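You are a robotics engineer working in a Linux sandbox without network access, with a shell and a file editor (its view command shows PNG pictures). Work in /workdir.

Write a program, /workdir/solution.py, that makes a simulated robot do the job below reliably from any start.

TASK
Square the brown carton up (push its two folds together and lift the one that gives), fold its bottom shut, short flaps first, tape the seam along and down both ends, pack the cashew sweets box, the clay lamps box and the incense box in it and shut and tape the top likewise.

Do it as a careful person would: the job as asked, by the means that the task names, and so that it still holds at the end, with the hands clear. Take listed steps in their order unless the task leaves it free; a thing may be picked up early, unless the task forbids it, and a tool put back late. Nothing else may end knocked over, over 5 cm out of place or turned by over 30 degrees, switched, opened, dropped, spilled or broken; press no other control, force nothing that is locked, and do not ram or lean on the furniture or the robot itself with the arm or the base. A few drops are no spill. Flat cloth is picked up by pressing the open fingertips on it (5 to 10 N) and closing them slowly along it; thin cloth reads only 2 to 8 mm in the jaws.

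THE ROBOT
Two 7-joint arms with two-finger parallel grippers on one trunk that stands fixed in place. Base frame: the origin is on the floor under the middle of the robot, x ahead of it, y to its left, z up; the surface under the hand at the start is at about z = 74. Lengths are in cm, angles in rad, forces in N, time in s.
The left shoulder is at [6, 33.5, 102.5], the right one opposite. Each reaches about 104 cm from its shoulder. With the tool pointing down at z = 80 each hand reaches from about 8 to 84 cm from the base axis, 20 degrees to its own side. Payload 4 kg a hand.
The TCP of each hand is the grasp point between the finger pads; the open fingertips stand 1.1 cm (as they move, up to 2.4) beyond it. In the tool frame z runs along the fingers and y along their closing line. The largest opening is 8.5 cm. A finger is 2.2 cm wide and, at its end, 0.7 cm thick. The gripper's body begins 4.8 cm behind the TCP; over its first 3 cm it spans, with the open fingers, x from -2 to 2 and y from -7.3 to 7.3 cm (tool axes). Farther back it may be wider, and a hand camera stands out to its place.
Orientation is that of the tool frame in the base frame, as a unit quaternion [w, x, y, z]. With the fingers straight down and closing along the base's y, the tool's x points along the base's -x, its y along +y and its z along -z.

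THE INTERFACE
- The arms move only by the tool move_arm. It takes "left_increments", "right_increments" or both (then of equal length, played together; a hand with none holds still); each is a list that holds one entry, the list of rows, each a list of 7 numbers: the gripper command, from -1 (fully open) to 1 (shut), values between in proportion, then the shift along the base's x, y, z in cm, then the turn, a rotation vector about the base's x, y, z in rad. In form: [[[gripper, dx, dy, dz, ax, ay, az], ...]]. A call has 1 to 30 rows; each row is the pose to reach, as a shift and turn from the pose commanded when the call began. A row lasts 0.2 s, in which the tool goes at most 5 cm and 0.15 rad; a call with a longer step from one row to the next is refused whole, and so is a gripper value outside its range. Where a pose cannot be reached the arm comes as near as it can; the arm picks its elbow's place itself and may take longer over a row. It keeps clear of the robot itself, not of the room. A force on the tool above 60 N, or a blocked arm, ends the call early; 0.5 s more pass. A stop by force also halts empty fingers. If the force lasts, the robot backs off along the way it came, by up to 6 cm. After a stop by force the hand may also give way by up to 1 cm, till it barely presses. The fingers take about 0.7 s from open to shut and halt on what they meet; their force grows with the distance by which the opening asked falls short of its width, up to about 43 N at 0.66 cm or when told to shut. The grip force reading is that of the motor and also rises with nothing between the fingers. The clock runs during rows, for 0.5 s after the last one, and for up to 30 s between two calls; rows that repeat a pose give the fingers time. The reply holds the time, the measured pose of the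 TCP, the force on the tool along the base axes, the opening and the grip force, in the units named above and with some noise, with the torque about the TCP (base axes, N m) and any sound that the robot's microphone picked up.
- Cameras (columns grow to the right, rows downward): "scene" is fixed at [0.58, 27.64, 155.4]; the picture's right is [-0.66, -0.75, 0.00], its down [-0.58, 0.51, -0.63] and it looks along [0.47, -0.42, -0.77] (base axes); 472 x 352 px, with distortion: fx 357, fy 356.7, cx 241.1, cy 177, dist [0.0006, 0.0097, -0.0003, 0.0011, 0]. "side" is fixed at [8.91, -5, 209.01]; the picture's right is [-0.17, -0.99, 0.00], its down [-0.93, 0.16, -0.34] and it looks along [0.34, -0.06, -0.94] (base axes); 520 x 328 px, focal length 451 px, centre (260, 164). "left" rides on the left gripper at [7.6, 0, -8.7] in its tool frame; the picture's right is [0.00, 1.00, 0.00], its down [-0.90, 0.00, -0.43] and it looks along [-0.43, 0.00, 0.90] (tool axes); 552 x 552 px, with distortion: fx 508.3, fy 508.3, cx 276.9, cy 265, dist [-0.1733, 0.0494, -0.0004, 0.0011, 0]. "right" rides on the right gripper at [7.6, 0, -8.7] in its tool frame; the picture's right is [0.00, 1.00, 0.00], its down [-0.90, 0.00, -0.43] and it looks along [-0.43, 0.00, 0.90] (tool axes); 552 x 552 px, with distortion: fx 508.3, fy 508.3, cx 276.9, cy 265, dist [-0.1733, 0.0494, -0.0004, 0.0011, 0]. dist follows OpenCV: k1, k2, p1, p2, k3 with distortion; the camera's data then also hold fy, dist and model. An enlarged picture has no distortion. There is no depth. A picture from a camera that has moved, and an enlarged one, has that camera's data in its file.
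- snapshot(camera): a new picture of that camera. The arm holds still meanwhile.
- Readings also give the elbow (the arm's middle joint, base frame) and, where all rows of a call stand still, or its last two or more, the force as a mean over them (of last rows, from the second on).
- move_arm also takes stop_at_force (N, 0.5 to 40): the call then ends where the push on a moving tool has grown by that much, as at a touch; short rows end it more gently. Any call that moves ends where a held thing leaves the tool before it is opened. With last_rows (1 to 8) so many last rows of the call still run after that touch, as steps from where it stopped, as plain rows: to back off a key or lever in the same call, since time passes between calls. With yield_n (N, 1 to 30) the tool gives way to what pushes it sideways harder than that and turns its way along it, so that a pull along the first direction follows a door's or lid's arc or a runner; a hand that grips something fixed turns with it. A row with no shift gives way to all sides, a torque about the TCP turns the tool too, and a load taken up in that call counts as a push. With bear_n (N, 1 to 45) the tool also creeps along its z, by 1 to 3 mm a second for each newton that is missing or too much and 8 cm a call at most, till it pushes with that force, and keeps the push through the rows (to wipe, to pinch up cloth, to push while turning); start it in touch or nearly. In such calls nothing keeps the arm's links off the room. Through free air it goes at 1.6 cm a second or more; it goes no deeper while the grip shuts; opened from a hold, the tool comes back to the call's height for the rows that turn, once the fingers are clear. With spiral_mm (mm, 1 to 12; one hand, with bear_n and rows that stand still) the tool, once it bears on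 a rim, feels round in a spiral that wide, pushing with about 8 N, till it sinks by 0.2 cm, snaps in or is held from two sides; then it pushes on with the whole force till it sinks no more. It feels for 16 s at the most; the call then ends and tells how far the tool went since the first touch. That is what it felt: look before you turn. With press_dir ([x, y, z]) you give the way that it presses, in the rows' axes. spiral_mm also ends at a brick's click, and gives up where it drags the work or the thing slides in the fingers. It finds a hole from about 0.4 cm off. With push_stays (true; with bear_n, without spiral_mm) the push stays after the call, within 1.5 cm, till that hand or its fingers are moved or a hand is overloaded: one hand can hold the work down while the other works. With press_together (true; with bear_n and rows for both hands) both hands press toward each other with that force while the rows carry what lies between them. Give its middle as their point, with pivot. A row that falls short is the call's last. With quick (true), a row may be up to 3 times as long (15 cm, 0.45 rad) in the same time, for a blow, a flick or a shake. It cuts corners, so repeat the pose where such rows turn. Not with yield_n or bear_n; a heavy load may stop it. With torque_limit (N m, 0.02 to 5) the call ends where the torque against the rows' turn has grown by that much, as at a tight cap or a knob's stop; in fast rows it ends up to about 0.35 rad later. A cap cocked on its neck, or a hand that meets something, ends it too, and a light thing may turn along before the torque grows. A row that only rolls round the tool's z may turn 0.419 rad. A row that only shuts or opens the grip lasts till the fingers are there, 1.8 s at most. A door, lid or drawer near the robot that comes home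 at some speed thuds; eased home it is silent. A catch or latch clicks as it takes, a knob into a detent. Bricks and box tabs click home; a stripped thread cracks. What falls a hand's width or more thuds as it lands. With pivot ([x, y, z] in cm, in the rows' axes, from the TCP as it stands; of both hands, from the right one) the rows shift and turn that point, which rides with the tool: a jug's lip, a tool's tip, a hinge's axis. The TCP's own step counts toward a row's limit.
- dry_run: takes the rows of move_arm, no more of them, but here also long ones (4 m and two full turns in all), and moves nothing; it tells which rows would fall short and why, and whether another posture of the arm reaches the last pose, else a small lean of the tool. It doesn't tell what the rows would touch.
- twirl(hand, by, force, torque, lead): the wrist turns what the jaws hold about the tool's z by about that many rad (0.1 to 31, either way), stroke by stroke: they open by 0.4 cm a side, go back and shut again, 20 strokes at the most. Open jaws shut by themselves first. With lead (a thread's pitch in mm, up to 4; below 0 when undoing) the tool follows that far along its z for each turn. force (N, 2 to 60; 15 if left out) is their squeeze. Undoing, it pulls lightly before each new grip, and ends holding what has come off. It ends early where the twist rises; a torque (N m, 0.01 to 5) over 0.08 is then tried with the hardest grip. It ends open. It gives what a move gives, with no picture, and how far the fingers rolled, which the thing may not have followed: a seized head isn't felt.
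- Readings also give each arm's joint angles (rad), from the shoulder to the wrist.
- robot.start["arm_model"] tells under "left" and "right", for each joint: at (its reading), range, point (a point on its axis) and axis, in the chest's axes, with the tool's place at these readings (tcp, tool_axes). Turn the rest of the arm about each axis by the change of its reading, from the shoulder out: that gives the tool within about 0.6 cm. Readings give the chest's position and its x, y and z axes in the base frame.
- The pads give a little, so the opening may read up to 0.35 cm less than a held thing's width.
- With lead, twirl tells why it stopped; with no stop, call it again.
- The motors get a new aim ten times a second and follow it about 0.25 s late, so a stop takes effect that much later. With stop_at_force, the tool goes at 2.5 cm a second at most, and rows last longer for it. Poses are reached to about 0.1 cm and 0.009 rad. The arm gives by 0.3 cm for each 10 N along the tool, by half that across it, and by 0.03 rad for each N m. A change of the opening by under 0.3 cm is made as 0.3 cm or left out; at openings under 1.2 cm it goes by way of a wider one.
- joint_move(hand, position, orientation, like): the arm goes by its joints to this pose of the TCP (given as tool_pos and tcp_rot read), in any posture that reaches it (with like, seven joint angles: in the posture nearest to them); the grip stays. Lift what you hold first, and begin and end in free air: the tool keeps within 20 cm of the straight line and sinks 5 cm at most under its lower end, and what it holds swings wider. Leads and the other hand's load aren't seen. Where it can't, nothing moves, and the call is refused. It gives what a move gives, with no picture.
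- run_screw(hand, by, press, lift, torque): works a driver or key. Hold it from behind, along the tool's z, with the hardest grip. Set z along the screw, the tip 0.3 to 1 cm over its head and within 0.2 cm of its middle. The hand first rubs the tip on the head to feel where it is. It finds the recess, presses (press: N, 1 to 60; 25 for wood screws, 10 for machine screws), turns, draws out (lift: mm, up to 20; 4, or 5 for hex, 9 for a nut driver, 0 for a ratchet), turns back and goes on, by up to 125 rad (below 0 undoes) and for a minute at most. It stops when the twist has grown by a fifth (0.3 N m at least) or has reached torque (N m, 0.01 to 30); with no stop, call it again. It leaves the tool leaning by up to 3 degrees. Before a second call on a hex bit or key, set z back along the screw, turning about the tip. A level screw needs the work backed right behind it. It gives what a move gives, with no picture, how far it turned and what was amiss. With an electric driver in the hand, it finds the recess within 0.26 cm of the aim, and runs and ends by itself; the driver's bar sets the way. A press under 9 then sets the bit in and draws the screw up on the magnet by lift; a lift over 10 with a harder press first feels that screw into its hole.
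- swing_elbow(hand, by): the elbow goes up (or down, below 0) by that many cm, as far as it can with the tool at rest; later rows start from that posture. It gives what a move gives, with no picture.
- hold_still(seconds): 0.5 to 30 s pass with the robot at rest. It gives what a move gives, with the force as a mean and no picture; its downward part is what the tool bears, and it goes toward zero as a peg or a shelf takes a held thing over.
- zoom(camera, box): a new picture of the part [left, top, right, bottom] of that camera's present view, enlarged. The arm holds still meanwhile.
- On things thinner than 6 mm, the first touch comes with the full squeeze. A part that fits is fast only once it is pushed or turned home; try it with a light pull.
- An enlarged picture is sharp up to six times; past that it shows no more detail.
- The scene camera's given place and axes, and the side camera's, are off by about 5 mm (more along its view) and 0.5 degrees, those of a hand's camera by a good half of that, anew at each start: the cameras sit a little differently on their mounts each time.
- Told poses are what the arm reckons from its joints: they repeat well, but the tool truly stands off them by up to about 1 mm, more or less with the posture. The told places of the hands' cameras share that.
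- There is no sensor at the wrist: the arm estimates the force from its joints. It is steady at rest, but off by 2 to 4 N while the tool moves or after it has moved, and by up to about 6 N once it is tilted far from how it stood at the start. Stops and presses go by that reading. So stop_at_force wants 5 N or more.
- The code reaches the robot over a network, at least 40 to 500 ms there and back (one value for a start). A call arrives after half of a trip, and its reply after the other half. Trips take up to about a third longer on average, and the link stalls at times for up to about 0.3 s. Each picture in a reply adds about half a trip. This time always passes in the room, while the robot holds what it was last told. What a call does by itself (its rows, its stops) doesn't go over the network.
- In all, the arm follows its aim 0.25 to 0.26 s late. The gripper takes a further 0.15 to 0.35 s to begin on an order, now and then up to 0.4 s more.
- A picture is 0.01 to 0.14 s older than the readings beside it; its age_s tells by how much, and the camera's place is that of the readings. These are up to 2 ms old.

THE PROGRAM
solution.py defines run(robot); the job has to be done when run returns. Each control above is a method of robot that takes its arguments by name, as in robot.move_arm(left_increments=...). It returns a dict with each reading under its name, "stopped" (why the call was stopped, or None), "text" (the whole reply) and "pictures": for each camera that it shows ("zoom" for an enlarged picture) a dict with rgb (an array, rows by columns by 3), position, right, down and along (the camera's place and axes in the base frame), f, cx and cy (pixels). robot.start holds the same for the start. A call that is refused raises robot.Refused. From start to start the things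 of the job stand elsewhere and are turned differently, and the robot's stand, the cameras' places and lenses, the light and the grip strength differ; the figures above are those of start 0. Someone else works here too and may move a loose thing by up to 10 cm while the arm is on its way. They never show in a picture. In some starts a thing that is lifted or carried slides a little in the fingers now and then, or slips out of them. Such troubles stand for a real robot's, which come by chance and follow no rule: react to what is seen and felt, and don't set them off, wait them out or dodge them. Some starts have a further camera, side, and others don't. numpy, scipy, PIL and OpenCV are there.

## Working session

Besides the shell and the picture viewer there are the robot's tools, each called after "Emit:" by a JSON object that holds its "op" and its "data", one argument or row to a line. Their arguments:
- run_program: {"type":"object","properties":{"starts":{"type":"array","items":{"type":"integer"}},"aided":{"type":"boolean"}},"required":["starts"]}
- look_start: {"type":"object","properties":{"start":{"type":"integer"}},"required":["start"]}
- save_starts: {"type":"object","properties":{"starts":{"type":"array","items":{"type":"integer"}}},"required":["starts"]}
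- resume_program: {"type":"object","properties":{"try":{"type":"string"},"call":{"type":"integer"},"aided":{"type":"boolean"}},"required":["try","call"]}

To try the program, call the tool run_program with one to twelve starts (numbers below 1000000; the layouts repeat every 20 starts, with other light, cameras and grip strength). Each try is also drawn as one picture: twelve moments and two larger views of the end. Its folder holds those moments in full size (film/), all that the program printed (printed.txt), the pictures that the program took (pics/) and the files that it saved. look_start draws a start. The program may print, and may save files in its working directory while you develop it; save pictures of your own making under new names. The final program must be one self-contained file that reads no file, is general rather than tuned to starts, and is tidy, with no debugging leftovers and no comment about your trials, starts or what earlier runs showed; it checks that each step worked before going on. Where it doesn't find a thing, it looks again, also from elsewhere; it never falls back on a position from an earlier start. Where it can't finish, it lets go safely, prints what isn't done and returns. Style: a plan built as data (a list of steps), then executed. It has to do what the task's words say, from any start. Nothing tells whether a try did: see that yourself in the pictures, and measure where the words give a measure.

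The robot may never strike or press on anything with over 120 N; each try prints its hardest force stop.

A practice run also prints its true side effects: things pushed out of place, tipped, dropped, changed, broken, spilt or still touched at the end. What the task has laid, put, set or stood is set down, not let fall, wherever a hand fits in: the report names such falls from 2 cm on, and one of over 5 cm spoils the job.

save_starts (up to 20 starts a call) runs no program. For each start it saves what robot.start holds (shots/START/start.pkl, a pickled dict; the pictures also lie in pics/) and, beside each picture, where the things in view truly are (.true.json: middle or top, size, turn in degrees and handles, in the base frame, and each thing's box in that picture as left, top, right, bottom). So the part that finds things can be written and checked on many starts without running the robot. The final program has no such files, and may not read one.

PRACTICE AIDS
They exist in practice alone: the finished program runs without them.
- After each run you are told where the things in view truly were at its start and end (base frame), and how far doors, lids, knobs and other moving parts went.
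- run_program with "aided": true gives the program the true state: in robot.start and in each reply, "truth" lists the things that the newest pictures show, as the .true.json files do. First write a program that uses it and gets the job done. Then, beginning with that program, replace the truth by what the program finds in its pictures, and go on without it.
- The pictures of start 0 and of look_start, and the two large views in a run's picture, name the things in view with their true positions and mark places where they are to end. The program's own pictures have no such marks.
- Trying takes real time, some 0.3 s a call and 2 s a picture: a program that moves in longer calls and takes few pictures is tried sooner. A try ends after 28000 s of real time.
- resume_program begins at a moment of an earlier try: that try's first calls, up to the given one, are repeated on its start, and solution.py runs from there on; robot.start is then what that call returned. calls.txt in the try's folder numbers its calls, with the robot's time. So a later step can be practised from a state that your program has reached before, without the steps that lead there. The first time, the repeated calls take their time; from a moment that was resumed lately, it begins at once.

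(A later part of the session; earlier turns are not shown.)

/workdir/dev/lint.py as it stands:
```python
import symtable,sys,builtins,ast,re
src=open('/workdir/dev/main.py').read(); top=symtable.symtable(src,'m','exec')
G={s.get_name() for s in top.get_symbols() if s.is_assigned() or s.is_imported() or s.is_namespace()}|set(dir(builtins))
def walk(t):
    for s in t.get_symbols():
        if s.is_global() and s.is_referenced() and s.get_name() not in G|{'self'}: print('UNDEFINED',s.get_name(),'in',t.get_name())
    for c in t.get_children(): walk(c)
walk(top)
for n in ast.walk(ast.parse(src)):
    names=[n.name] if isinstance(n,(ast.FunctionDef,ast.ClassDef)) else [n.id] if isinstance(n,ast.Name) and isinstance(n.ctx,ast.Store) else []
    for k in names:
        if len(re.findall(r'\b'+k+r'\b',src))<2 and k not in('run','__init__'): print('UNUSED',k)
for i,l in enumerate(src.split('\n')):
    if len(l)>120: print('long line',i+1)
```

```bash
cd /workdir; cat dev/src/c_arms.py dev/src/h_plan.py
```

```text
# ---------------------------------------------------------------- moving

FAST, STEADY, SLOW, CREEP = 23.0, 11.0, 4.0, 1.6    # cm a second
ROW_TIME, ROW_TURN, MOST_ROWS = 0.2, 0.14, 30
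SIDE_STIFFNESS, DOWN_STIFFNESS = 15.0, 22.0         # N for each cm that a hand is held back
EASY_JOINTS = (0.0, 0.5, 0.0, 1.4, 0.0, 1.3, 0.0)
LEFT_SHOULDER = vec(6, 33.5, 102.5)
UPPER_ARM, FOREARM, HAND_LENGTH = 42.1, 31.4, 31.0
CLEAR_HEIGHT = 30.0
TOUCHED = "as much as was asked"


def to_wrist(hand, aim):
    return aim.at - HAND_LENGTH * aim.axes[:, 2] - LEFT_SHOULDER * (1, SIDES[hand], 1)


def overreach(hand, aim):
    """By how many cm a wrist is too near its shoulder or too far, or tens of degrees too bent or twisted."""
    line = to_wrist(hand, aim)
    distance = np.linalg.norm(line)
    dip = angle_of((distance ** 2 + FOREARM ** 2 - UPPER_ARM ** 2) / (2 * distance * FOREARM))
    bend = angle_of(rot(unit(np.cross(Z, line)), dip) @ unit(line) @ aim.axes[:, 2])
    twist = angle_of(unit(line[:2]) @ unit(aim.axes[:2, 0]))
    return max(26.5 - distance, distance - 70, (bend - 95) / 10, (twist - 160) / 10)


class Chain:
    """An arm's joints, to foresee where its elbow goes."""

    def __init__(self, model, chest):
        self.zero, self.axes = vec(*model["at"]), np.array(model["axis"])
        self.points = np.array([*model["point"], model["tcp"]]) + chest
        self.tool_axes = np.transpose(model["tool_axes"])

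    def posture(self, joints):
        """The places of the joints and the TCP, the joints' axes and the tool's."""
        turn, points, axes = np.eye(3), [self.points[0]], []
        turns = Rotation.from_rotvec((joints - self.zero)[:, None] * self.axes).as_matrix()
        for own, axis, link in zip(turns, self.axes, np.diff(self.points, axis=0)):
            turn = turn @ own
            points.append(points[-1] + turn @ link)
            axes.append(turn @ axis)
        return np.array(points), np.array(axes), turn @ self.tool_axes

    def reaching(self, joints, aim):
        """The nearest joint angles that put the tool at a nearby aim."""
        for _ in range(2):
            points, axes, tool = self.posture(joints)
            slopes = np.hstack([np.cross(axes, points[7] - points[:7]) / 30, axes])
            error = np.r_[(aim.at - points[7]) / 30, turn_between(tool, aim.axes)]
            joints = joints + slopes @ np.linalg.solve(slopes.T @ slopes + 1e-4 * np.eye(6), error)
        return joints

    def elbow_astray(self, joints):
        """By how many degrees the elbow has swung too far from straight up; on the right it has more room."""
        shoulder, elbow, wrist = self.posture(joints)[0][[1, 3, 5]]
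        side = unit(np.cross(Z, wrist - shoulder))
        swing = angle_of(side @ unit(np.cross(elbow - shoulder, wrist - shoulder)))
        return swing - np.interp(elbow[1], [-50, -35], [65, 26])


def is_wound(joints):
    return joints[5] < 0 or max(abs(joints[[0, 2, 4]])) > 2.0 or abs(joints[6]) > 3.0


class Arms:
    """Both arms, driven by absolute aims, with their elbows kept up and so off the room's walls."""

    def __init__(self, robot):
        self.robot, self.reading = robot, robot.start
        self.chains = {hand: Chain(robot.start["arm_model"][hand], robot.start["chest position"]) for hand in SIDES}
        self.aims = {hand: self.pose(hand).opened(OPEN) for hand in SIDES}
        self.holding = dict.fromkeys(SIDES)
        self.sounds = []

    def joints(self, hand):
        return vec(*self.reading[hand + "_joint angles"])

    def pose(self, hand):
        axes = Rotation.from_quat(np.roll(self.reading[hand + "_tcp_rot"], -1)).as_matrix()
        return Aim(vec(*self.reading[hand + "_tool_pos"]), axes, self.reading[hand + "_width"])

    def force(self, hand):
        return vec(*self.reading[hand + "_contact_force"])

    def squeeze(self, leftward):
        """How hard the two hands press toward each other."""
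        return (self.force("left") - self.force("right")) @ leftward / 2

    def is_at(self, hand, aim):
        return np.linalg.norm(aim.at - self.aims[hand].at) < 2.5 and not is_wound(self.joints(hand))

    def wait(self, seconds):
        self._note(self.robot.hold_still(seconds=seconds))

    def raise_elbow(self, hand):
        self._note(self.robot.swing_elbow(hand=hand, by=30))

    def move(self, speed=FAST, **ways):
        """Take the named hands through their lists of aims, together."""
        count = max(map(len, ways.values()))
        stages = [{hand: way[min(k, len(way) - 1)] for hand, way in ways.items()} for k in range(count)]
        while stages:
            rows = self._rows(stages, speed)
            count = min(self._rows_with_elbow_up(hand, rows[:MOST_ROWS]) for hand in ways)
            stages = rows[self._play(rows[:count]):]

    def travel(self, **aims):
        """Go near these aims through free air; an arm whose wrist would end flipped or wound up goes by its joints."""
        if all(self.is_at(hand, aim) for hand, aim in aims.items()):
            return
        for hand, aim in aims.items():
            *_, joints = self._foreseen(hand, self._rows([{hand: aim}], FAST))
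            if is_wound(joints):
                self._unwind(hand, aim.raised(CLEAR_HEIGHT))
        self.move(**{hand: [aim] for hand, aim in aims.items()})

    def move_both(self, speed, way):
        """The same, with each hand's aims given as a function of its side."""
        self.move(speed, **{hand: way(side) for hand, side in SIDES.items()})

    def shift(self, speed, **shifts):
        self.move(speed, **{hand: [self.aims[hand].shifted(by)] for hand, by in shifts.items()})

    def grip(self, hand, opening):
        self._play([{hand: self.aims[hand].opened(opening)}])

    def touch(self, force=7.0, **shifts):
        """Shift the named hands till one of them meets something; tells whether one did."""
        goals = {hand: self.aims[hand].shifted(by) for hand, by in shifts.items()}
        length = max(np.linalg.norm(by) for by in shifts.values())
        self._play(self._rows([goals], max(2.5, length / 5)), stop_at_force=force)
        if TOUCHED not in (self.reading["stopped"] or ""):
            return False
        self.aims.update({hand: self.pose(hand).opened(goal.opening) for hand, goal in goals.items()})
        return True

    def _unwind(self, hand, aim):
        self.move(**{hand: [self.aims[hand].raised(CLEAR_HEIGHT)]})
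        orientation = np.roll(Rotation.from_matrix(aim.axes).as_quat(), 1)
        try:
            self._note(self.robot.joint_move(hand=hand, position=aim.at.tolist(), orientation=orientation.tolist(),
                                             like=list(EASY_JOINTS)))
            self.aims[hand] = self.pose(hand).opened(self.aims[hand].opening)
        except self.robot.Refused:
            if self.joints(hand)[5] < 0:
                self._unflip(hand)

    def _unflip(self, hand):
        """Swing a wrist that is bent backward through its straight position, high above the table."""
        aim = self.aims[hand]
        self.move(**{hand: [aim.raised(2 * CLEAR_HEIGHT + HAND_LENGTH * aim.axes[2, 2])]})
        for goal in (-0.2, 0.5):
            *inner, bend, roll = self.joints(hand)
            postures = [self.chains[hand].posture(vec(*inner, step, roll)) for step in sweep(bend, goal, 0.13)]
            self.move(**{hand: [Aim(points[7], axes, aim.opening) for points, _, axes in postures]})

    def _rows(self, stages, speed):
        rows, last = [], self.aims
        for stage in stages:
            legs = {hand: (aim.at - last[hand].at, turn_between(last[hand].axes, aim.axes))
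                    for hand, aim in stage.items()}
            count = max(max(np.linalg.norm(shift) / (speed * ROW_TIME), np.linalg.norm(turn) / ROW_TURN, 1)
                        for shift, turn in legs.values())
            for part in sweep(0, 1, 1.001 / count):
                rows.append({hand: Aim(last[hand].at + part * shift,
                                       Rotation.from_rotvec(part * turn).as_matrix() @ last[hand].axes,
                                       stage[hand].opening) for hand, (shift, turn) in legs.items()})
            last = stage
        return rows

    def _rows_with_elbow_up(self, hand, rows):
        """Raise an elbow that has swung out; gives how many of the rows it then stays up for."""
        chain = self.chains[hand]
        if chain.elbow_astray(self.joints(hand)) > -8:
            self.raise_elbow(hand)
        limit = max(0, chain.elbow_astray(self.joints(hand)) + 8)
        for count, joints in enumerate(self._foreseen(hand, rows)):
            if count > 1 and chain.elbow_astray(joints) > limit:
                return count
        return len(rows)

    def _foreseen(self, hand, rows):
        joints = self.joints(hand)
        for row in rows:
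            joints = self.chains[hand].reaching(joints, row[hand])
            yield joints

    def _play(self, rows, **options):
        """Run rows as one call; gives how many of them are done."""
        for hand in rows[0]:
            start = self.aims[hand]
            options[hand + "_increments"] = [[
                [float(value) for value in (np.clip(1 - 2 * aim.opening / OPEN, -1, 1), *(aim.at - start.at),
                                            *turn_between(start.axes, aim.axes))]
                for aim in (row[hand] for row in rows)]]
        self._note(self.robot.move_arm(**options))
        self.aims.update(rows[-1])
        stop, text = self.reading["stopped"] or "", self.reading["text"]
        for hand, aim in self.aims.items():
            if "now the measured one" in text or f"{hand} hand out of reach" in text:
                self.aims[hand] = self.pose(hand).opened(aim.opening)
        lost = re.search(r"row (\d+) \((\w+) hand\): the held thing left", text)
        if lost and self.holding[lost[2]]:
            thing, self.holding[lost[2]] = self.holding[lost[2]], None
            raise Trouble(f"the {thing} slipped out of the fingers")
        if lost:
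            return int(lost[1]) - 1
        if stop and TOUCHED not in stop:
            raise Trouble(stop)
        for hand, aim in rows[-1].items():
            if np.linalg.norm(self.aims[hand].at - aim.at) > 2.0 and not stop:
                raise Trouble(f"the {hand} hand cannot reach")
        return len(rows)

    def _note(self, reading):
        self.reading = reading
        for line in re.findall(r"heard: (.*)", reading["text"]):
            self.sounds += re.findall(r"\w+", line)


# ---------------------------------------------------------------- the plan

@dataclass(frozen=True)
class Step:
    name: str
    act: Callable
    worked: Callable
    tries: int = 3
    back: int = 0    # how many steps to go back when the tries are used up
    retreat: Callable = back_off


def shutting(end, posture):
    return [
        Step(f"fold the {end} flaps, short ones first", fold_flaps, flaps_are_folded, retreat=let_go),
        Step(f"turn the {end} seam to the tape gun", partial(swivel, to_tape=True), is_ready_to_tape, retreat=let_go),
        Step(f"take the tape gun for the {end}", take_gun, gun_is_ready, tries=5),
        Step(f"tape the {end} seam", tape_seam, seam_is_taped, tries=1, back=1, retreat=withdraw_gun),
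        Step(f"put the tape gun back after the {end}", return_gun, gun_is_back, tries=5),
        Step(f"turn the taped {end} straight", partial(swivel, to_tape=False),
             partial(rests, state=(posture, CLOSED)), retreat=let_go),
        Step(f"check the ends of the {end} tape", see_tape_ends, ends_are_taped, tries=1, back=5),
    ]


def tumbling(name, posture, way):
    return Step(name, partial(tumble, posture=posture, way=way), partial(rests, state=(posture, UNFOLDED)),
                retreat=let_go)


def packing(name, slot):
    return Step(f"pack the {name}", partial(pack, name=name, slot=slot), partial(is_packed, name=name), tries=5)


MOST_SETBACKS = 2
PLAN = [
    Step("find the things", survey, lambda job: job.tape_site is not None),
    Step("clear the work site", clear_site, site_is_clear, tries=6),
    Step("lay the flat carton straight", lay_straight, lies_straight, tries=4),
    Step("square the carton up", square_up, partial(leans_less_than, angle=FLAT_LEAN), tries=1, back=1, retreat=let_go),
    Step("make it stay square", square_again, partial(leans_less_than, angle=SQUARE_LEAN), retreat=let_go),
    tumbling("stand it bottom up", BOTTOM_UP, 1),
    *shutting("bottom", BOTTOM_UP),
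    tumbling("lay it on its side", ON_ITS_SIDE, -1),
    tumbling("stand it upright", UPRIGHT, -1),
    packing("cashew sweets box", -4.2),
    Step("slide it aside", partial(slide_aside, name="cashew sweets box"), partial(is_aside, name="cashew sweets box")),
    packing("clay lamps box", 4.6),
    packing("incense box", -1.8),
    *shutting("top", UPRIGHT),
]


def attempt(job, step, action):
    """Run an action; gives its result and whether it went without trouble."""
    try:
        return action(job), True
    except (Trouble, job.robot.Refused) as trouble:
        print(f"{step.name}: {trouble}")
        return False, False


def carry_out(job, step):
    for _ in range(step.tries):
        if not attempt(job, step, step.act)[1]:
            attempt(job, step, step.retreat)
        if attempt(job, step, step.worked)[0]:
            return True
    return False


def give_up(job, steps):
    if job.arms.holding["right"]:
        attempt(job, steps[0], return_gun)
    attempt(job, steps[0], back_off)
    print("Not done: " + "; ".join(step.name for step in steps))


def run(robot):
    job, number, setbacks = Job(robot), 0, Counter()
    while number < len(PLAN):
        step = PLAN[number]
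        if carry_out(job, step):
            number += 1
        elif step.back and setbacks[number] < MOST_SETBACKS:
            print(f"{step.name}: it has not worked, so it is done again")
            setbacks[number] += 1
            number -= step.back
        else:
            give_up(job, PLAN[number:])
            return
    print("The carton is packed and taped.")
```

```bash
cd /workdir; for d in runs/0[6-9]*_start*; do if [ -f $d/printed.txt ]; then grep -H -E "slipped|turned in|not to be seen|Not done|does not|met something|not between" $d/printed.txt | grep -v "^.*Not done" | cut -c6-140 | sed 's#/printed.txt##' | uniq -c; fi; done | grep -i "gun" | head -80
```

```text
      1 064_start115:put the tape gun back after the top: the tape gun slipped out of the fingers
      1 065_start100:tape the bottom seam: the tape gun has turned in the fingers
      1 065_start107:take the tape gun for the bottom: the tape gun slipped out of the fingers
      1 077_start121:take the tape gun for the top: the tape gun slipped out of the fingers
      1 077_start127:put the tape gun back after the top: the tape gun slipped out of the fingers
      1 077_start128:take the tape gun for the bottom: the tape gun slipped out of the fingers
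      1 077_start128:take the tape gun for the top: the tape gun slipped out of the fingers
      1 080_start124:turn the bottom seam to the tape gun: the carton is not between the hands
      1 082_start134:take the tape gun for the bottom: the tape gun slipped out of the fingers
      1 082_start140:put the tape gun back after the top: the tape gun slipped out of the fingers
      1 082_start143:take the tape gun for the bottom: the tape gun slipped out of the fingers
      1 083_start151:tape the bottom seam: the tape gun slipped out of the fingers
      2 083_start260404:take the tape gun for the top: the tape gun slipped out of the fingers
      1 090_start154:tape the bottom seam: the tape gun has turned in the fingers
      1 090_start157:tape the bottom seam: the tape gun slipped out of the fingers
      5 090_start157:take the tape gun for the bottom: the tape gun is not to be seen
      1 090_start158:put the tape gun back after the top: the tape gun slipped out of the fingers
```

```bash
cd /workdir; cat dev/x_faults.py; cat dev/wrap.py; cat dev/go.sh; sed -n 1,80p dev/src/e_boxes.py
```

```text
# injected faults: each is raised once, after the named caller's n-th move
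_done = Counter()
_pm = Arms.move
def _move(self, speed=FAST, **ways):
    f = sys._getframe(1); names = []
    while f: names.append(f.f_code.co_name); f = f.f_back
    for key, (who, test, part) in FAULTS.items():
        if who in names and 'let_go' not in names and not _done[key] and test(speed, ways, names):
            _done[key] += 1
            _pm(self, speed, **{h: w[:max(1, int(len(w) * part))] for h, w in ways.items()})
            LOG('   INJECTED', key)
            raise Trouble('injected ' + key)
    return _pm(self, speed, **ways)
Arms.move = _move
ALL_FAULTS = dict(
    square=('swing_up', lambda s, w, n: s == SLOW, 1.0),
    tumble=('tumble', lambda s, w, n: s == STEADY, 0.3),
    fold=('fold_flaps', lambda s, w, n: 'press_down' in n, 1.0),
    swivel=('swivel', lambda s, w, n: s == STEADY, 0.5))


# ================================================================ development wrapper
import pickle, glob, traceback, sys
np.set_printoptions(precision=2, suppress=True, linewidth=250)
_log = None
def LOG(*a):
    global _log
    _log = _log or open('log.txt', 'w')
    print(*a, file=_log, flush=True)

def _ab(n): return ''.join(w[0] for w in n.replace('brown carton ', '').split())
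def _v(a): return '(' + ','.join(f'{x:.1f}' for x in a) + ')'
def _i(a): return '(' + ','.join(f'{x:.0f}' for x in a) + ')'

class Proxy:
    def __init__(s, robot, n):
        s.robot, s.n, s.start, s.Refused, s.truth, s.seen = robot, n, robot.start, robot.Refused, {}, []
        s.job = None; s.rel = {}; s.note(robot.start); s.clock = 0; s.film = False
    def note(s, r):
        s.seen = [t['name'] for t in r.get('truth', [])]
        for t in r.get('truth', []):
            n = t['name']; old = s.truth.get(n); s.truth[n] = t
            if s.job and (n in BOXES or 'gun' in n) and 'left_tool_pos' in r:
                h = [h for h in SIDES if s.job.arms.holding[h] and s.job.arms.holding[h] in n]
                if h:
                    R = Rotation.from_quat(np.roll(r[h[0] + '_tcp_rot'], -1)).as_matrix()
                    rel = (np.array(t['centre']) - r[h[0] + '_tool_pos']) @ R
                    if n not in s.rel or np.linalg.norm(rel - s.rel[n]) > 0.35: LOG('   HELD', _ab(n), _v(rel), t.get('tilt')); s.rel[n] = rel
                else:
                    if n not in s.rel and old and np.linalg.norm(np.subtract(t['centre'], old['centre'])) > 0.5: LOG('   MOVED', _ab(n), _v(old['centre']), _v(t['centre']), t['yaw'], t.get('tilt'))
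                    s.rel.pop(n, None)
    def state(s):
        T = s.truth
        out = ' '.join(f"{_ab(n)}={T[n]['now']:g}" for n in sorted(s.seen) if 'now' in T[n] and abs(T[n]['now']) > 1 and 'back wall' not in n and 'right wall' not in n)
        if 'brown carton' in s.seen:
            c = T['brown carton']; out += f" C{_v(c['centre'])}{c['yaw']:g},{c['tilt']:g}"
        return out
    def __getattr__(s, name):
        def call(**kw):
            f = sys._getframe(1); who = []
            while f:
                if f.f_code.co_name not in ('_play', 'move', 'move_both', 'shift', 'grip', 'call', 'touch', '<listcomp>', '<lambda>'):
                    who.append(f'{f.f_code.co_name}:{f.f_lineno}')
                f = f.f_back
            who = who[0].replace('_rows_with_elbow_up', 'elbow')
            try:
                r = getattr(s.robot, name)(**kw)
            except s.Refused as e:
                LOG('   REFUSED', name, who, e); raise
            s.n += 1; s.note(r)
            if 'left_tool_pos' in r:
                s.clock = r['clock']
                hs = [h for h in SIDES if h + '_increments' in kw or kw.get('hand') == h or np.linalg.norm(r[h + '_contact_force']) > 6]
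                line = ' '.join(f"{h[0].upper()}{_v(r[h+'_tool_pos'])}F{_i(r[h+'_contact_force'])}w{r[h+'_width']:.1f}" for h in hs)
                warn = f" e{_i(r[kw['hand']+'_elbow'])}" if name == 'swing_elbow' else ''
                for h in SIDES:
                    q = r[h + '_joint angles']
                    if abs(q[5]) > 1.97 or abs(q[6]) > 2.9 or q[3] < 0.35 or q[3] > 2.45 or abs(r[h+'_elbow'][1]) > 52: warn += f" ?{h[0]}q{_v(q)}e{_i(r[h+'_elbow'])}"
                std = ('stops so far', 'hardest press', 'clock', 'left_', 'right_', 'chest', 'left joints allow', 'right joints allow')
                ex = [l.replace('the force on the tool changed by as much as was asked', 'TOUCH').split('; the commanded')[0] for l in r['text'].split('\n') if l and not l.startswith(std) and not (name == 'swing_elbow' and 'out of reach' in l)]
                LOG(f"{s.n} {r['clock']:.0f}s {who} {line} | {s.state()}{warn}", *(['!', *ex] if ex else []))
                if s.film and name == 'move_arm': s.shot()
            elif who.split(':')[0] != 'shot':
                LOG(f"{s.n} pic {kw.get('camera')}")
            return r
        return call
    def shot(s):
        s.snapshot(camera='scene')

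def _watch(name, report):
    plain = getattr(Job, name)
    def watched(job, *a, **k):
        r = plain(job, *a, **k)
        try: LOG('   seen', name, report(job, job.robot.truth, r, *a))
        except (KeyError, TypeError): pass
        return r
    setattr(Job, name, watched)

def _p(p): return f'({p.x:.1f},{p.y:.1f},{p.turn:.1f})'
def _err(p, t, per=360): return '' if t is None else f" err({p.x-t['centre'][0]:.2f},{p.y-t['centre'][1]:.2f},{wrapped(p.turn-t['yaw'],per):.1f})"
def _flat(T):
    c = T.get('brown carton')
    return c and {'centre': Place(*c['centre'][:2], c['yaw']).world([8.5, 0, 0]), 'yaw': c['yaw'] + 90}
_watch('see_flat_carton', lambda j, T, r: _p(j.carton) + _err(j.carton, _flat(T)))
_shg, _shb = see_held_gun, see_held_box
def see_held_gun(j):
    r = _shg(j); LOG('   seen held gun', r, _v(j.holds['right'].at), f"{lean_of(j.holds['right']):.1f}"); return r
def see_held_box(j, p, l):
    h = j.holds['left']; _shb(j, p, l)
    LOG('   seen held box', len(p), j.holds['left'] is not h, _v(j.holds['left'].at - h.at), f"{lean_of(j.holds['left']):.1f}")
_watch('find_carton', lambda j, T, r, *a: f'{r} {_p(j.carton)} skew {j.skew:.1f} folds {_i(j.folds)}')
_watch('find_box', lambda j, T, r, n, *a: f'{n} {r} ' + (_p(j.boxes[n].place) + str(j.boxes[n].size) + _err(j.boxes[n].place, T.get(n), 180) if r else ''))
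_watch('find_gun', lambda j, T, r, *a: f'{r} ' + (_p(j.gun) + f'{j.gun.roll},{j.gun.pitch}' + _err(j.gun, T.get('red tape gun')) if r else ''))
_best_fit = best_fit
_fits = []
def best_fit(views, name, shape, guesses, spread):
    values, match = _best_fit(views, name, shape, guesses, spread)
    LOG('      fit', name, None if values is None else _v(values), f'{match:.2f}')
    if values is not None and (name in ('carton', 'tape gun') or len(values) == 4) or match < 0.55:
        ims = []
        for v in views:
            im = (v.rgb * 120).clip(0, 255).astype(np.uint8).copy()
            im[cv2.morphologyEx(v.masks[name], cv2.MORPH_GRADIENT, np.ones((2, 2))) > 0] = (255, 0, 255)
            if values is not None:
                parts = shape(values)
                for p in v.outline(parts)[0] @ v.pixels(np.vstack(parts)): cv2.circle(im, tuple(p.round().astype(int)), 1, (0, 255, 0), -1)
            ims.append(im)
        cv2.imwrite(f'fit_{_fits[0].n:03d}_{_ab(name)}{100*match:.0f}.jpg', np.hstack(ims)[..., ::-1])
    return values, match

_ffg = fit_fallen_gun
def fit_fallen_gun(*a):
    r = _ffg(*a); LOG('      fit fallen', a[1:], r[0], f'{r[1]:.2f}'); return r
_tc = tape_contrast
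def tape_contrast(*a):
    r = _tc(*a); LOG('   seen tape', r); return r
_moves = []
_plain_play = Arms._play
def _play(self, rows, **o):
    q0 = {h: self.joints(h) for h in rows[0]}
    n = _plain_play(self, rows, **o)
    for h in rows[0]:
        d = self.pose(h).at - self.aims[h].at
        if not o and np.linalg.norm(d) > 0.45 + np.linalg.norm(self.force(h)) / 12: LOG('   OFF', h, _v(d))
    if not o:
        _moves.extend((h, q0[h], [(r[h].at, r[h].axes) for r in rows], self.joints(h)) for h in q0)
        pickle.dump(_moves, open('moves.pkl', 'wb'))
    return n
Arms._play = _play

def run(robot):
    first, state, n = 0, None, 0
    if RESUME:
        first, state, n = pickle.load(open(glob.glob(f'/workdir/runs/{RESUME[0]}*/state_{RESUME[1]:03d}.pkl')[0], 'rb'))
    robot = Proxy(robot, n); _fits.append(robot)
    if 'arm_model' not in robot.start:
        first0 = pickle.load(open('/workdir/shots/0/start.pkl', 'rb'))
        robot.start = {**robot.hold_still(seconds=0.5), 'arm_model': first0['arm_model']}
    job = robot.job = Job(robot)
    kinds = {c.__name__: c for c in (Aim, Place, Posture, Box, GunPlace)}
    def pack_(o):
        if type(o) in kinds.values(): return ('@', type(o).__name__, {k: pack_(v) for k, v in o.__dict__.items()})
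        return {k: pack_(v) for k, v in o.items()} if isinstance(o, dict) else o
    def unpack_(o):
        if isinstance(o, tuple) and len(o) == 3 and isinstance(o[0], str) and o[0] == '@': return kinds[o[1]](**unpack_(o[2]))
        return {k: unpack_(v) for k, v in o.items()} if isinstance(o, dict) else o
    if state:
        job.__dict__.update(unpack_(state[0])); job.arms.__dict__.update(unpack_(state[1]))
        if 'packed' not in state[0]:
            for k, name in zip((15, 17, 18), BOXES):
                if first > k: job.packed[name] = job.boxes.pop(name)
    if HOOK: HOOK(job)
    number, setbacks = first - 1, Counter()
    while True:
        number += 1
        if number > min(LAST, len(PLAN) - 1): break
        step = PLAN[number]
        LOG(f'== {number} {step.name}')
        robot.film = number in FILM
        try:
            ok = carry_out(job, step)
        except Exception:
            print(traceback.format_exc()[-900:]); ok = False
        if not ok and step.back and setbacks[number] < MOST_SETBACKS and not TRIES:
            print(f'SETBACK at step {number}'); setbacks[number] += 1; number -= step.back + 1; continue
        if not ok:
            robot.shot()
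            print(f'FAILED step {number} {step.name} at call {robot.n}, {robot.clock} s'); return
        pickle.dump((number + 1, (pack_({k: v for k, v in job.__dict__.items() if k not in ('robot', 'arms', 'tape_efforts')}),
                                  pack_({k: v for k, v in job.arms.__dict__.items() if k not in ('robot', 'reading', 'chains')})), robot.n),
                    open(f'state_{robot.n:03d}.pkl', 'wb'))
        if 14 < number < 19: LOG('   packed', *[_ab(n) + _v(job.carton.local(b.place.origin)[:2]) + _err(b.place, robot.truth.get(n), 180) for n, b in job.packed.items()])
        LOG(f'   done {number} at call {robot.n}')
    print(f'done to step {min(LAST, len(PLAN) - 1)}, call {robot.n}, {robot.clock} s')

RESUME, LAST, FILM, HOOK, TRIES = None, 99, (), None, None
#!/bin/bash
# usage: go.sh "python settings" [extra files]
cd /workdir; cat dev/src/[a-h]_*.py > dev/main.py
S="$1"; shift
{ cat dev/main.py dev/wrap.py "$@"; echo "$S"; echo "if TRIES: PLAN = [replace(s, tries=TRIES) for s in PLAN]"; } > solution.py; python3 -m py_compile solution.py
python3 dev/lint.py
# ---------------------------------------------------------------- the boxes

EASY_REACH = 33.5, 66.0
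GRIP_BEHIND = 2.1     # a box is held so far behind its middle that hand and camera fit between the flaps
LAST_SLOT = 4.6       # so far from the carton's middle the open hand still fits between the short flaps
LEANS = (0, 15, -15, 30, -30, 45)
HAND_OUTLINE = np.array([(10.3, 2.2, 0), (10.3, -2.2, 0), (-4.5, 0, 0), *block((-2, 2), (-7.1, 7.1), [0])])
CARRY_HEIGHT, OVER_FLAPS = 4.6, UPRIGHT.top + FLAP + 2.5
FLOOR, CEILING = 2 * CARD, UPRIGHT.top - 2.5 * CARD
LEAST_FEATURES = 20


def strain(aim):
    """By how much the left wrist is too near its shoulder or too far from it; below zero when it is neither."""
    distance = np.linalg.norm(to_wrist("left", aim))
    return max(EASY_REACH[0] - distance, distance - EASY_REACH[1])


def box_hold(size, lean=0.0):
    """The left hand in a box's frame, with its fingers open round it."""
    _, width, height = size
    axes, tip = rot(Y, -lean) @ DOWN, vec(-GRIP_BEHIND, 0, max(1.0, height - 2.3))
    return Aim(tip - finger_length(width + 1.8) * axes[:, 2], axes, width + 1.8)


def box_grip(box, lean=0.0):
    return box.place.holding(box_hold(box.size, lean))


def box_look(box, lean):
    """The aim, a little above the grip, from which the left hand's camera sees all of a box."""
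    grip = box_grip(box, lean).opened(OPEN)
    return grip.shifted(grip.axes @ vec(6, 0, -14))


def is_handy(job, name, box):
    """Whether a box is clear of the work and of the other boxes, and within easy reach."""
    (near, right), (far, _) = box.corners().min(0), box.corners().max(0)
    in_the_way = right < job.site.y + 27 and near < job.site.x + 17 and far > job.site.x - 17
    crowded = any(box.nears(other, 3.0) for key, other in job.boxes.items() if key != name)
    return strain(box_grip(box)) < 0 and right > job.site.y + 19 and not in_the_way and not crowded


def free_places(job, name):
    """The places where a box would be handy, with room to spare; the nearest comes first."""
    box = job.boxes[name]
    roomy = (box.size[0] + 2.5, box.size[1] + 2.5, box.size[2])
    places = [Place(*values) for values in product(np.arange(job.near_edge, 70, 1.5),
                                                   np.arange(job.site.y + 20, job.left_edge, 1.5), (0, -90))]
    for place in sorted(places, key=box.place.distance):
        corners = Box(place, roomy).corners()
        on_table = corners[:, 0].min() > job.near_edge and corners[:, 1].max() < job.left_edge - 1
        if on_table and strain(box_grip(Box(place, roomy))) < -2 and is_handy(job, name, Box(place, roomy)):
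            yield place


def free_place(job, name):
    return next(free_places(job, name), None)


def easiest_lean(aim_for, box):
    return min(LEANS, key=lambda lean: max(2, strain(aim_for(box, lean))))


def hand_room(job, name):
    """Whether the open fingers fit between a box and its neighbours, and the hand beside the upright carton."""
    box = job.boxes[name]
    fingers, hand = (Box(Place(*box.place.world(ahead * X)[:2], box.place.turn), (length, width, 0))
                     for ahead, length, width in ((-GRIP_BEHIND, 2.2, box.size[1] + 4.4), (2.5, 19, 16)))
    if job.posture and hand.nears(Box(job.carton, (2 * FLANK, 2 * END, 0)), 1.0):
        return False
    return not any(fingers.nears(other, 0.3) for key, other in job.boxes.items() if key != name)


def drag_clear(job, name):
    """Draw a box to a free place under the fingertips, with the hand leaning away from the carton."""
    arms, start, goal = job.arms, replace(job.boxes[name].place, turn=0), free_place(job, name)
    if not goal:
        raise Trouble(f"there is no free place for the {name}")
    ahead, left, _ = job.carton.local(start.origin)
```

```bash
cd /workdir; cp -r dev/src dev/src_v4; cat dev/ed.py; grep -n "def set_down" -A22 dev/src/*.py | cut -d- -f3- ; grep -n "def back_off" -A22 dev/src/*.py | cut -d- -f3-; grep -n "def is_ready_to_tape" -A10 dev/src/*.py | cut -d- -f3-; grep -h "fit fallen" runs/*/log.txt | awk '{print $3,$4,$NF}' | awk '$3>0.5' | sort | awk '{a[$1" "$2]=a[$1" "$2]" "$3} END{for(k in a) print k, a[k]}' | cut -c1-900; cat /tmp/t_grip.py | head -30
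```

```text
D='/workdir/dev/src/'
import glob
def P(p): return glob.glob(D+p+'_*.py')[0] if len(p)==1 else p
def sub(p,a,b):
    p=P(p); s=open(p).read(); assert s.count(a)==1,(p,a,s.count(a)); open(p,'w').write(s.replace(a,b))
def between(p,a,b,new):
    p=P(p); s=open(p).read(); i=s.index(a); j=s.index(b,i) if b else len(s); open(p,'w').write(s[:i]+new+s[j:])
dev/src/e_boxes.py:182:def set_down(job, hand, drop, opening):
    """Lower what a hand holds till it stands, and let go of it."""
    arms = job.arms
    arms.touch(6.0, **{hand: -drop * Z})
    arms.holding[hand] = None
    arms.grip(hand, opening)


def put_box(job, place=None):
    """Carry the held box level to a free place on the table, or else to where it lay, and leave it there."""
    arms, name = job.arms, job.arms.holding["left"]
    place = place or free_place(job, name) or job.boxes[name].place
    here, there = arms.aims["left"], place.holding(job.holds["left"])
    level = max(here.at[2], there.at[2] + CARRY_HEIGHT)
    arms.move(STEADY, left=[aim.shifted((level - aim.at[2]) * Z) for aim in (here, there)] + [there.shifted(3 * Z)])
    set_down(job, "left", 3.4, there.opening + 2.3)
    job.boxes[name] = replace(job.boxes[name], place=place)
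    arms.shift(FAST, left=8 * Z)


def back_off(job):
    """Draw both hands up, clear of the work, and put a held box down."""
    arms = job.arms
dev/src/e_boxes.py:202:def back_off(job):
    """Draw both hands up, clear of the work, and put a held box down."""
    arms = job.arms
    arms.move(STEADY, **{hand: [aim.raised(CLEAR_HEIGHT)] for hand, aim in arms.aims.items()})
    if arms.holding["left"]:
        put_box(job)


def park_right_hand(job):
    job.arms.travel(right=overlook(job.site, -1, 34))


def clearing_move(job, names):
    """A box and its new place: one of these boxes, or else another whose move makes room for one of them."""
    for name in sorted(names, key=lambda name: (hand_room(job, name), job.boxes[name].place.y), reverse=True):
        for place in free_places(job, name):
            return name, place
    trial = copy(job)
    for other, box in job.boxes.items():
        for place in list(free_places(job, other))[::-3]:
            trial.boxes = {**job.boxes, other: replace(box, place=place)}
            if free_place(trial, names[0]):
                return other, place
dev/src/f_carton.py:284:def is_ready_to_tape(job):
    job.see_carton((job.posture, TENTED))
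    return min(job.folds) > 30 and job.carton.distance(job.tape_site) < 2.5 \
        and abs(job.carton.turn - job.tape_site.turn) < 5


(90, -7)  0.51 0.51 0.52 0.53 0.53 0.53 0.53 0.53 0.54 0.54 0.54 0.54 0.55 0.55 0.56 0.57 0.57 0.57 0.57 0.58 0.58 0.58 0.58 0.59 0.61 0.61 0.66 0.71 0.71 0.72 0.75 0.81
(270, -21)  0.53 0.55 0.56 0.56 0.56 0.56 0.57 0.58 0.59 0.59 0.60 0.61 0.63 0.63 0.63 0.64 0.65 0.66 0.66 0.68 0.69 0.69 0.71 0.74 0.74 0.75 0.75 0.75 0.76 0.76 0.76 0.76 0.77 0.77 0.77 0.78 0.78 0.80 0.80 0.81 0.81 0.82 0.83 0.86
(270, 48)  0.52 0.63 0.67 0.71 0.72 0.72 0.73 0.74 0.74 0.75 0.82 0.82 0.88 0.88
(180, 0)  0.51 0.51 0.53 0.54 0.56 0.57 0.58 0.58 0.59 0.61 0.62 0.63 0.64 0.64 0.64 0.65 0.65 0.72 0.72 0.72 0.74 0.74 0.75 0.75 0.76 0.77 0.78 0.78 0.78 0.78 0.78 0.79 0.79 0.81 0.90 0.90 0.90 0.90
import sys, glob, json, os
sys.path.insert(0,'/workdir/dev')
from main import *
from PIL import Image
from multiprocessing import Pool
def load(f):
    j=json.load(open(f[:-3]+'json')); j={k:(np.array(v) if isinstance(v,list) else v) for k,v in j.items()}
    j['rgb']=np.array(Image.open(f).convert('RGB')); return j
def tool(p):
    axes=np.column_stack([p['right'],p['down'],p['along']])@CAMERA_AXES.T
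    return Aim(p['position']-axes@CAMERA_AT,axes,OPEN)
def do(run):
    cv2.setNumThreads(1)
    fs=sorted(glob.glob(run+'/pics/*_left.png'))[1:]
    p=load(fs[0]); grey=table_colour(p); mount=mount_error(View(p,grey,np.zeros(3)),tool(p))
    out=[]; box=None
    for f0,f in zip(fs,fs[1:]):
        if json.load(open(f[:-3]+'json'))['position'][2]>89.5: continue
        p=load(f); t=tool(p)
        if t.at[2]>78.5: continue
        v0=View(load(f0),grey,mount); view=View(p,grey,mount)
        best=None
        for name,size in BOXES.items():
            val,m=best_fit([v0],name,standing([box_block(size)]),list(v0.blobs(name,size[2]/2,12,1.5)),PLACE_SPREAD)
            if m>0.55 and np.hypot(*(val[:2]-t.at[:2]))<3.2: best=name,size,val
        if not best: continue
        name,size,val=best
        a,ma=best_fit([view],name,standing([box_block(size)]),[val],(0.5,0.5,3))
        b,mb=fit([view],name,lambda v:[Place(*v[:3]).world(box_block(size)+v[3]*Z)],[*val,0],(0.5,0.5,3,0.3))
        out.append((run[14:],os.path.basename(f)[:3],name[:4],ma,np.hypot(*(a[:2]-val[:2])),mb,np.hypot(*(b[:2]-val[:2])),b[3],b[2]-val[2]))
```

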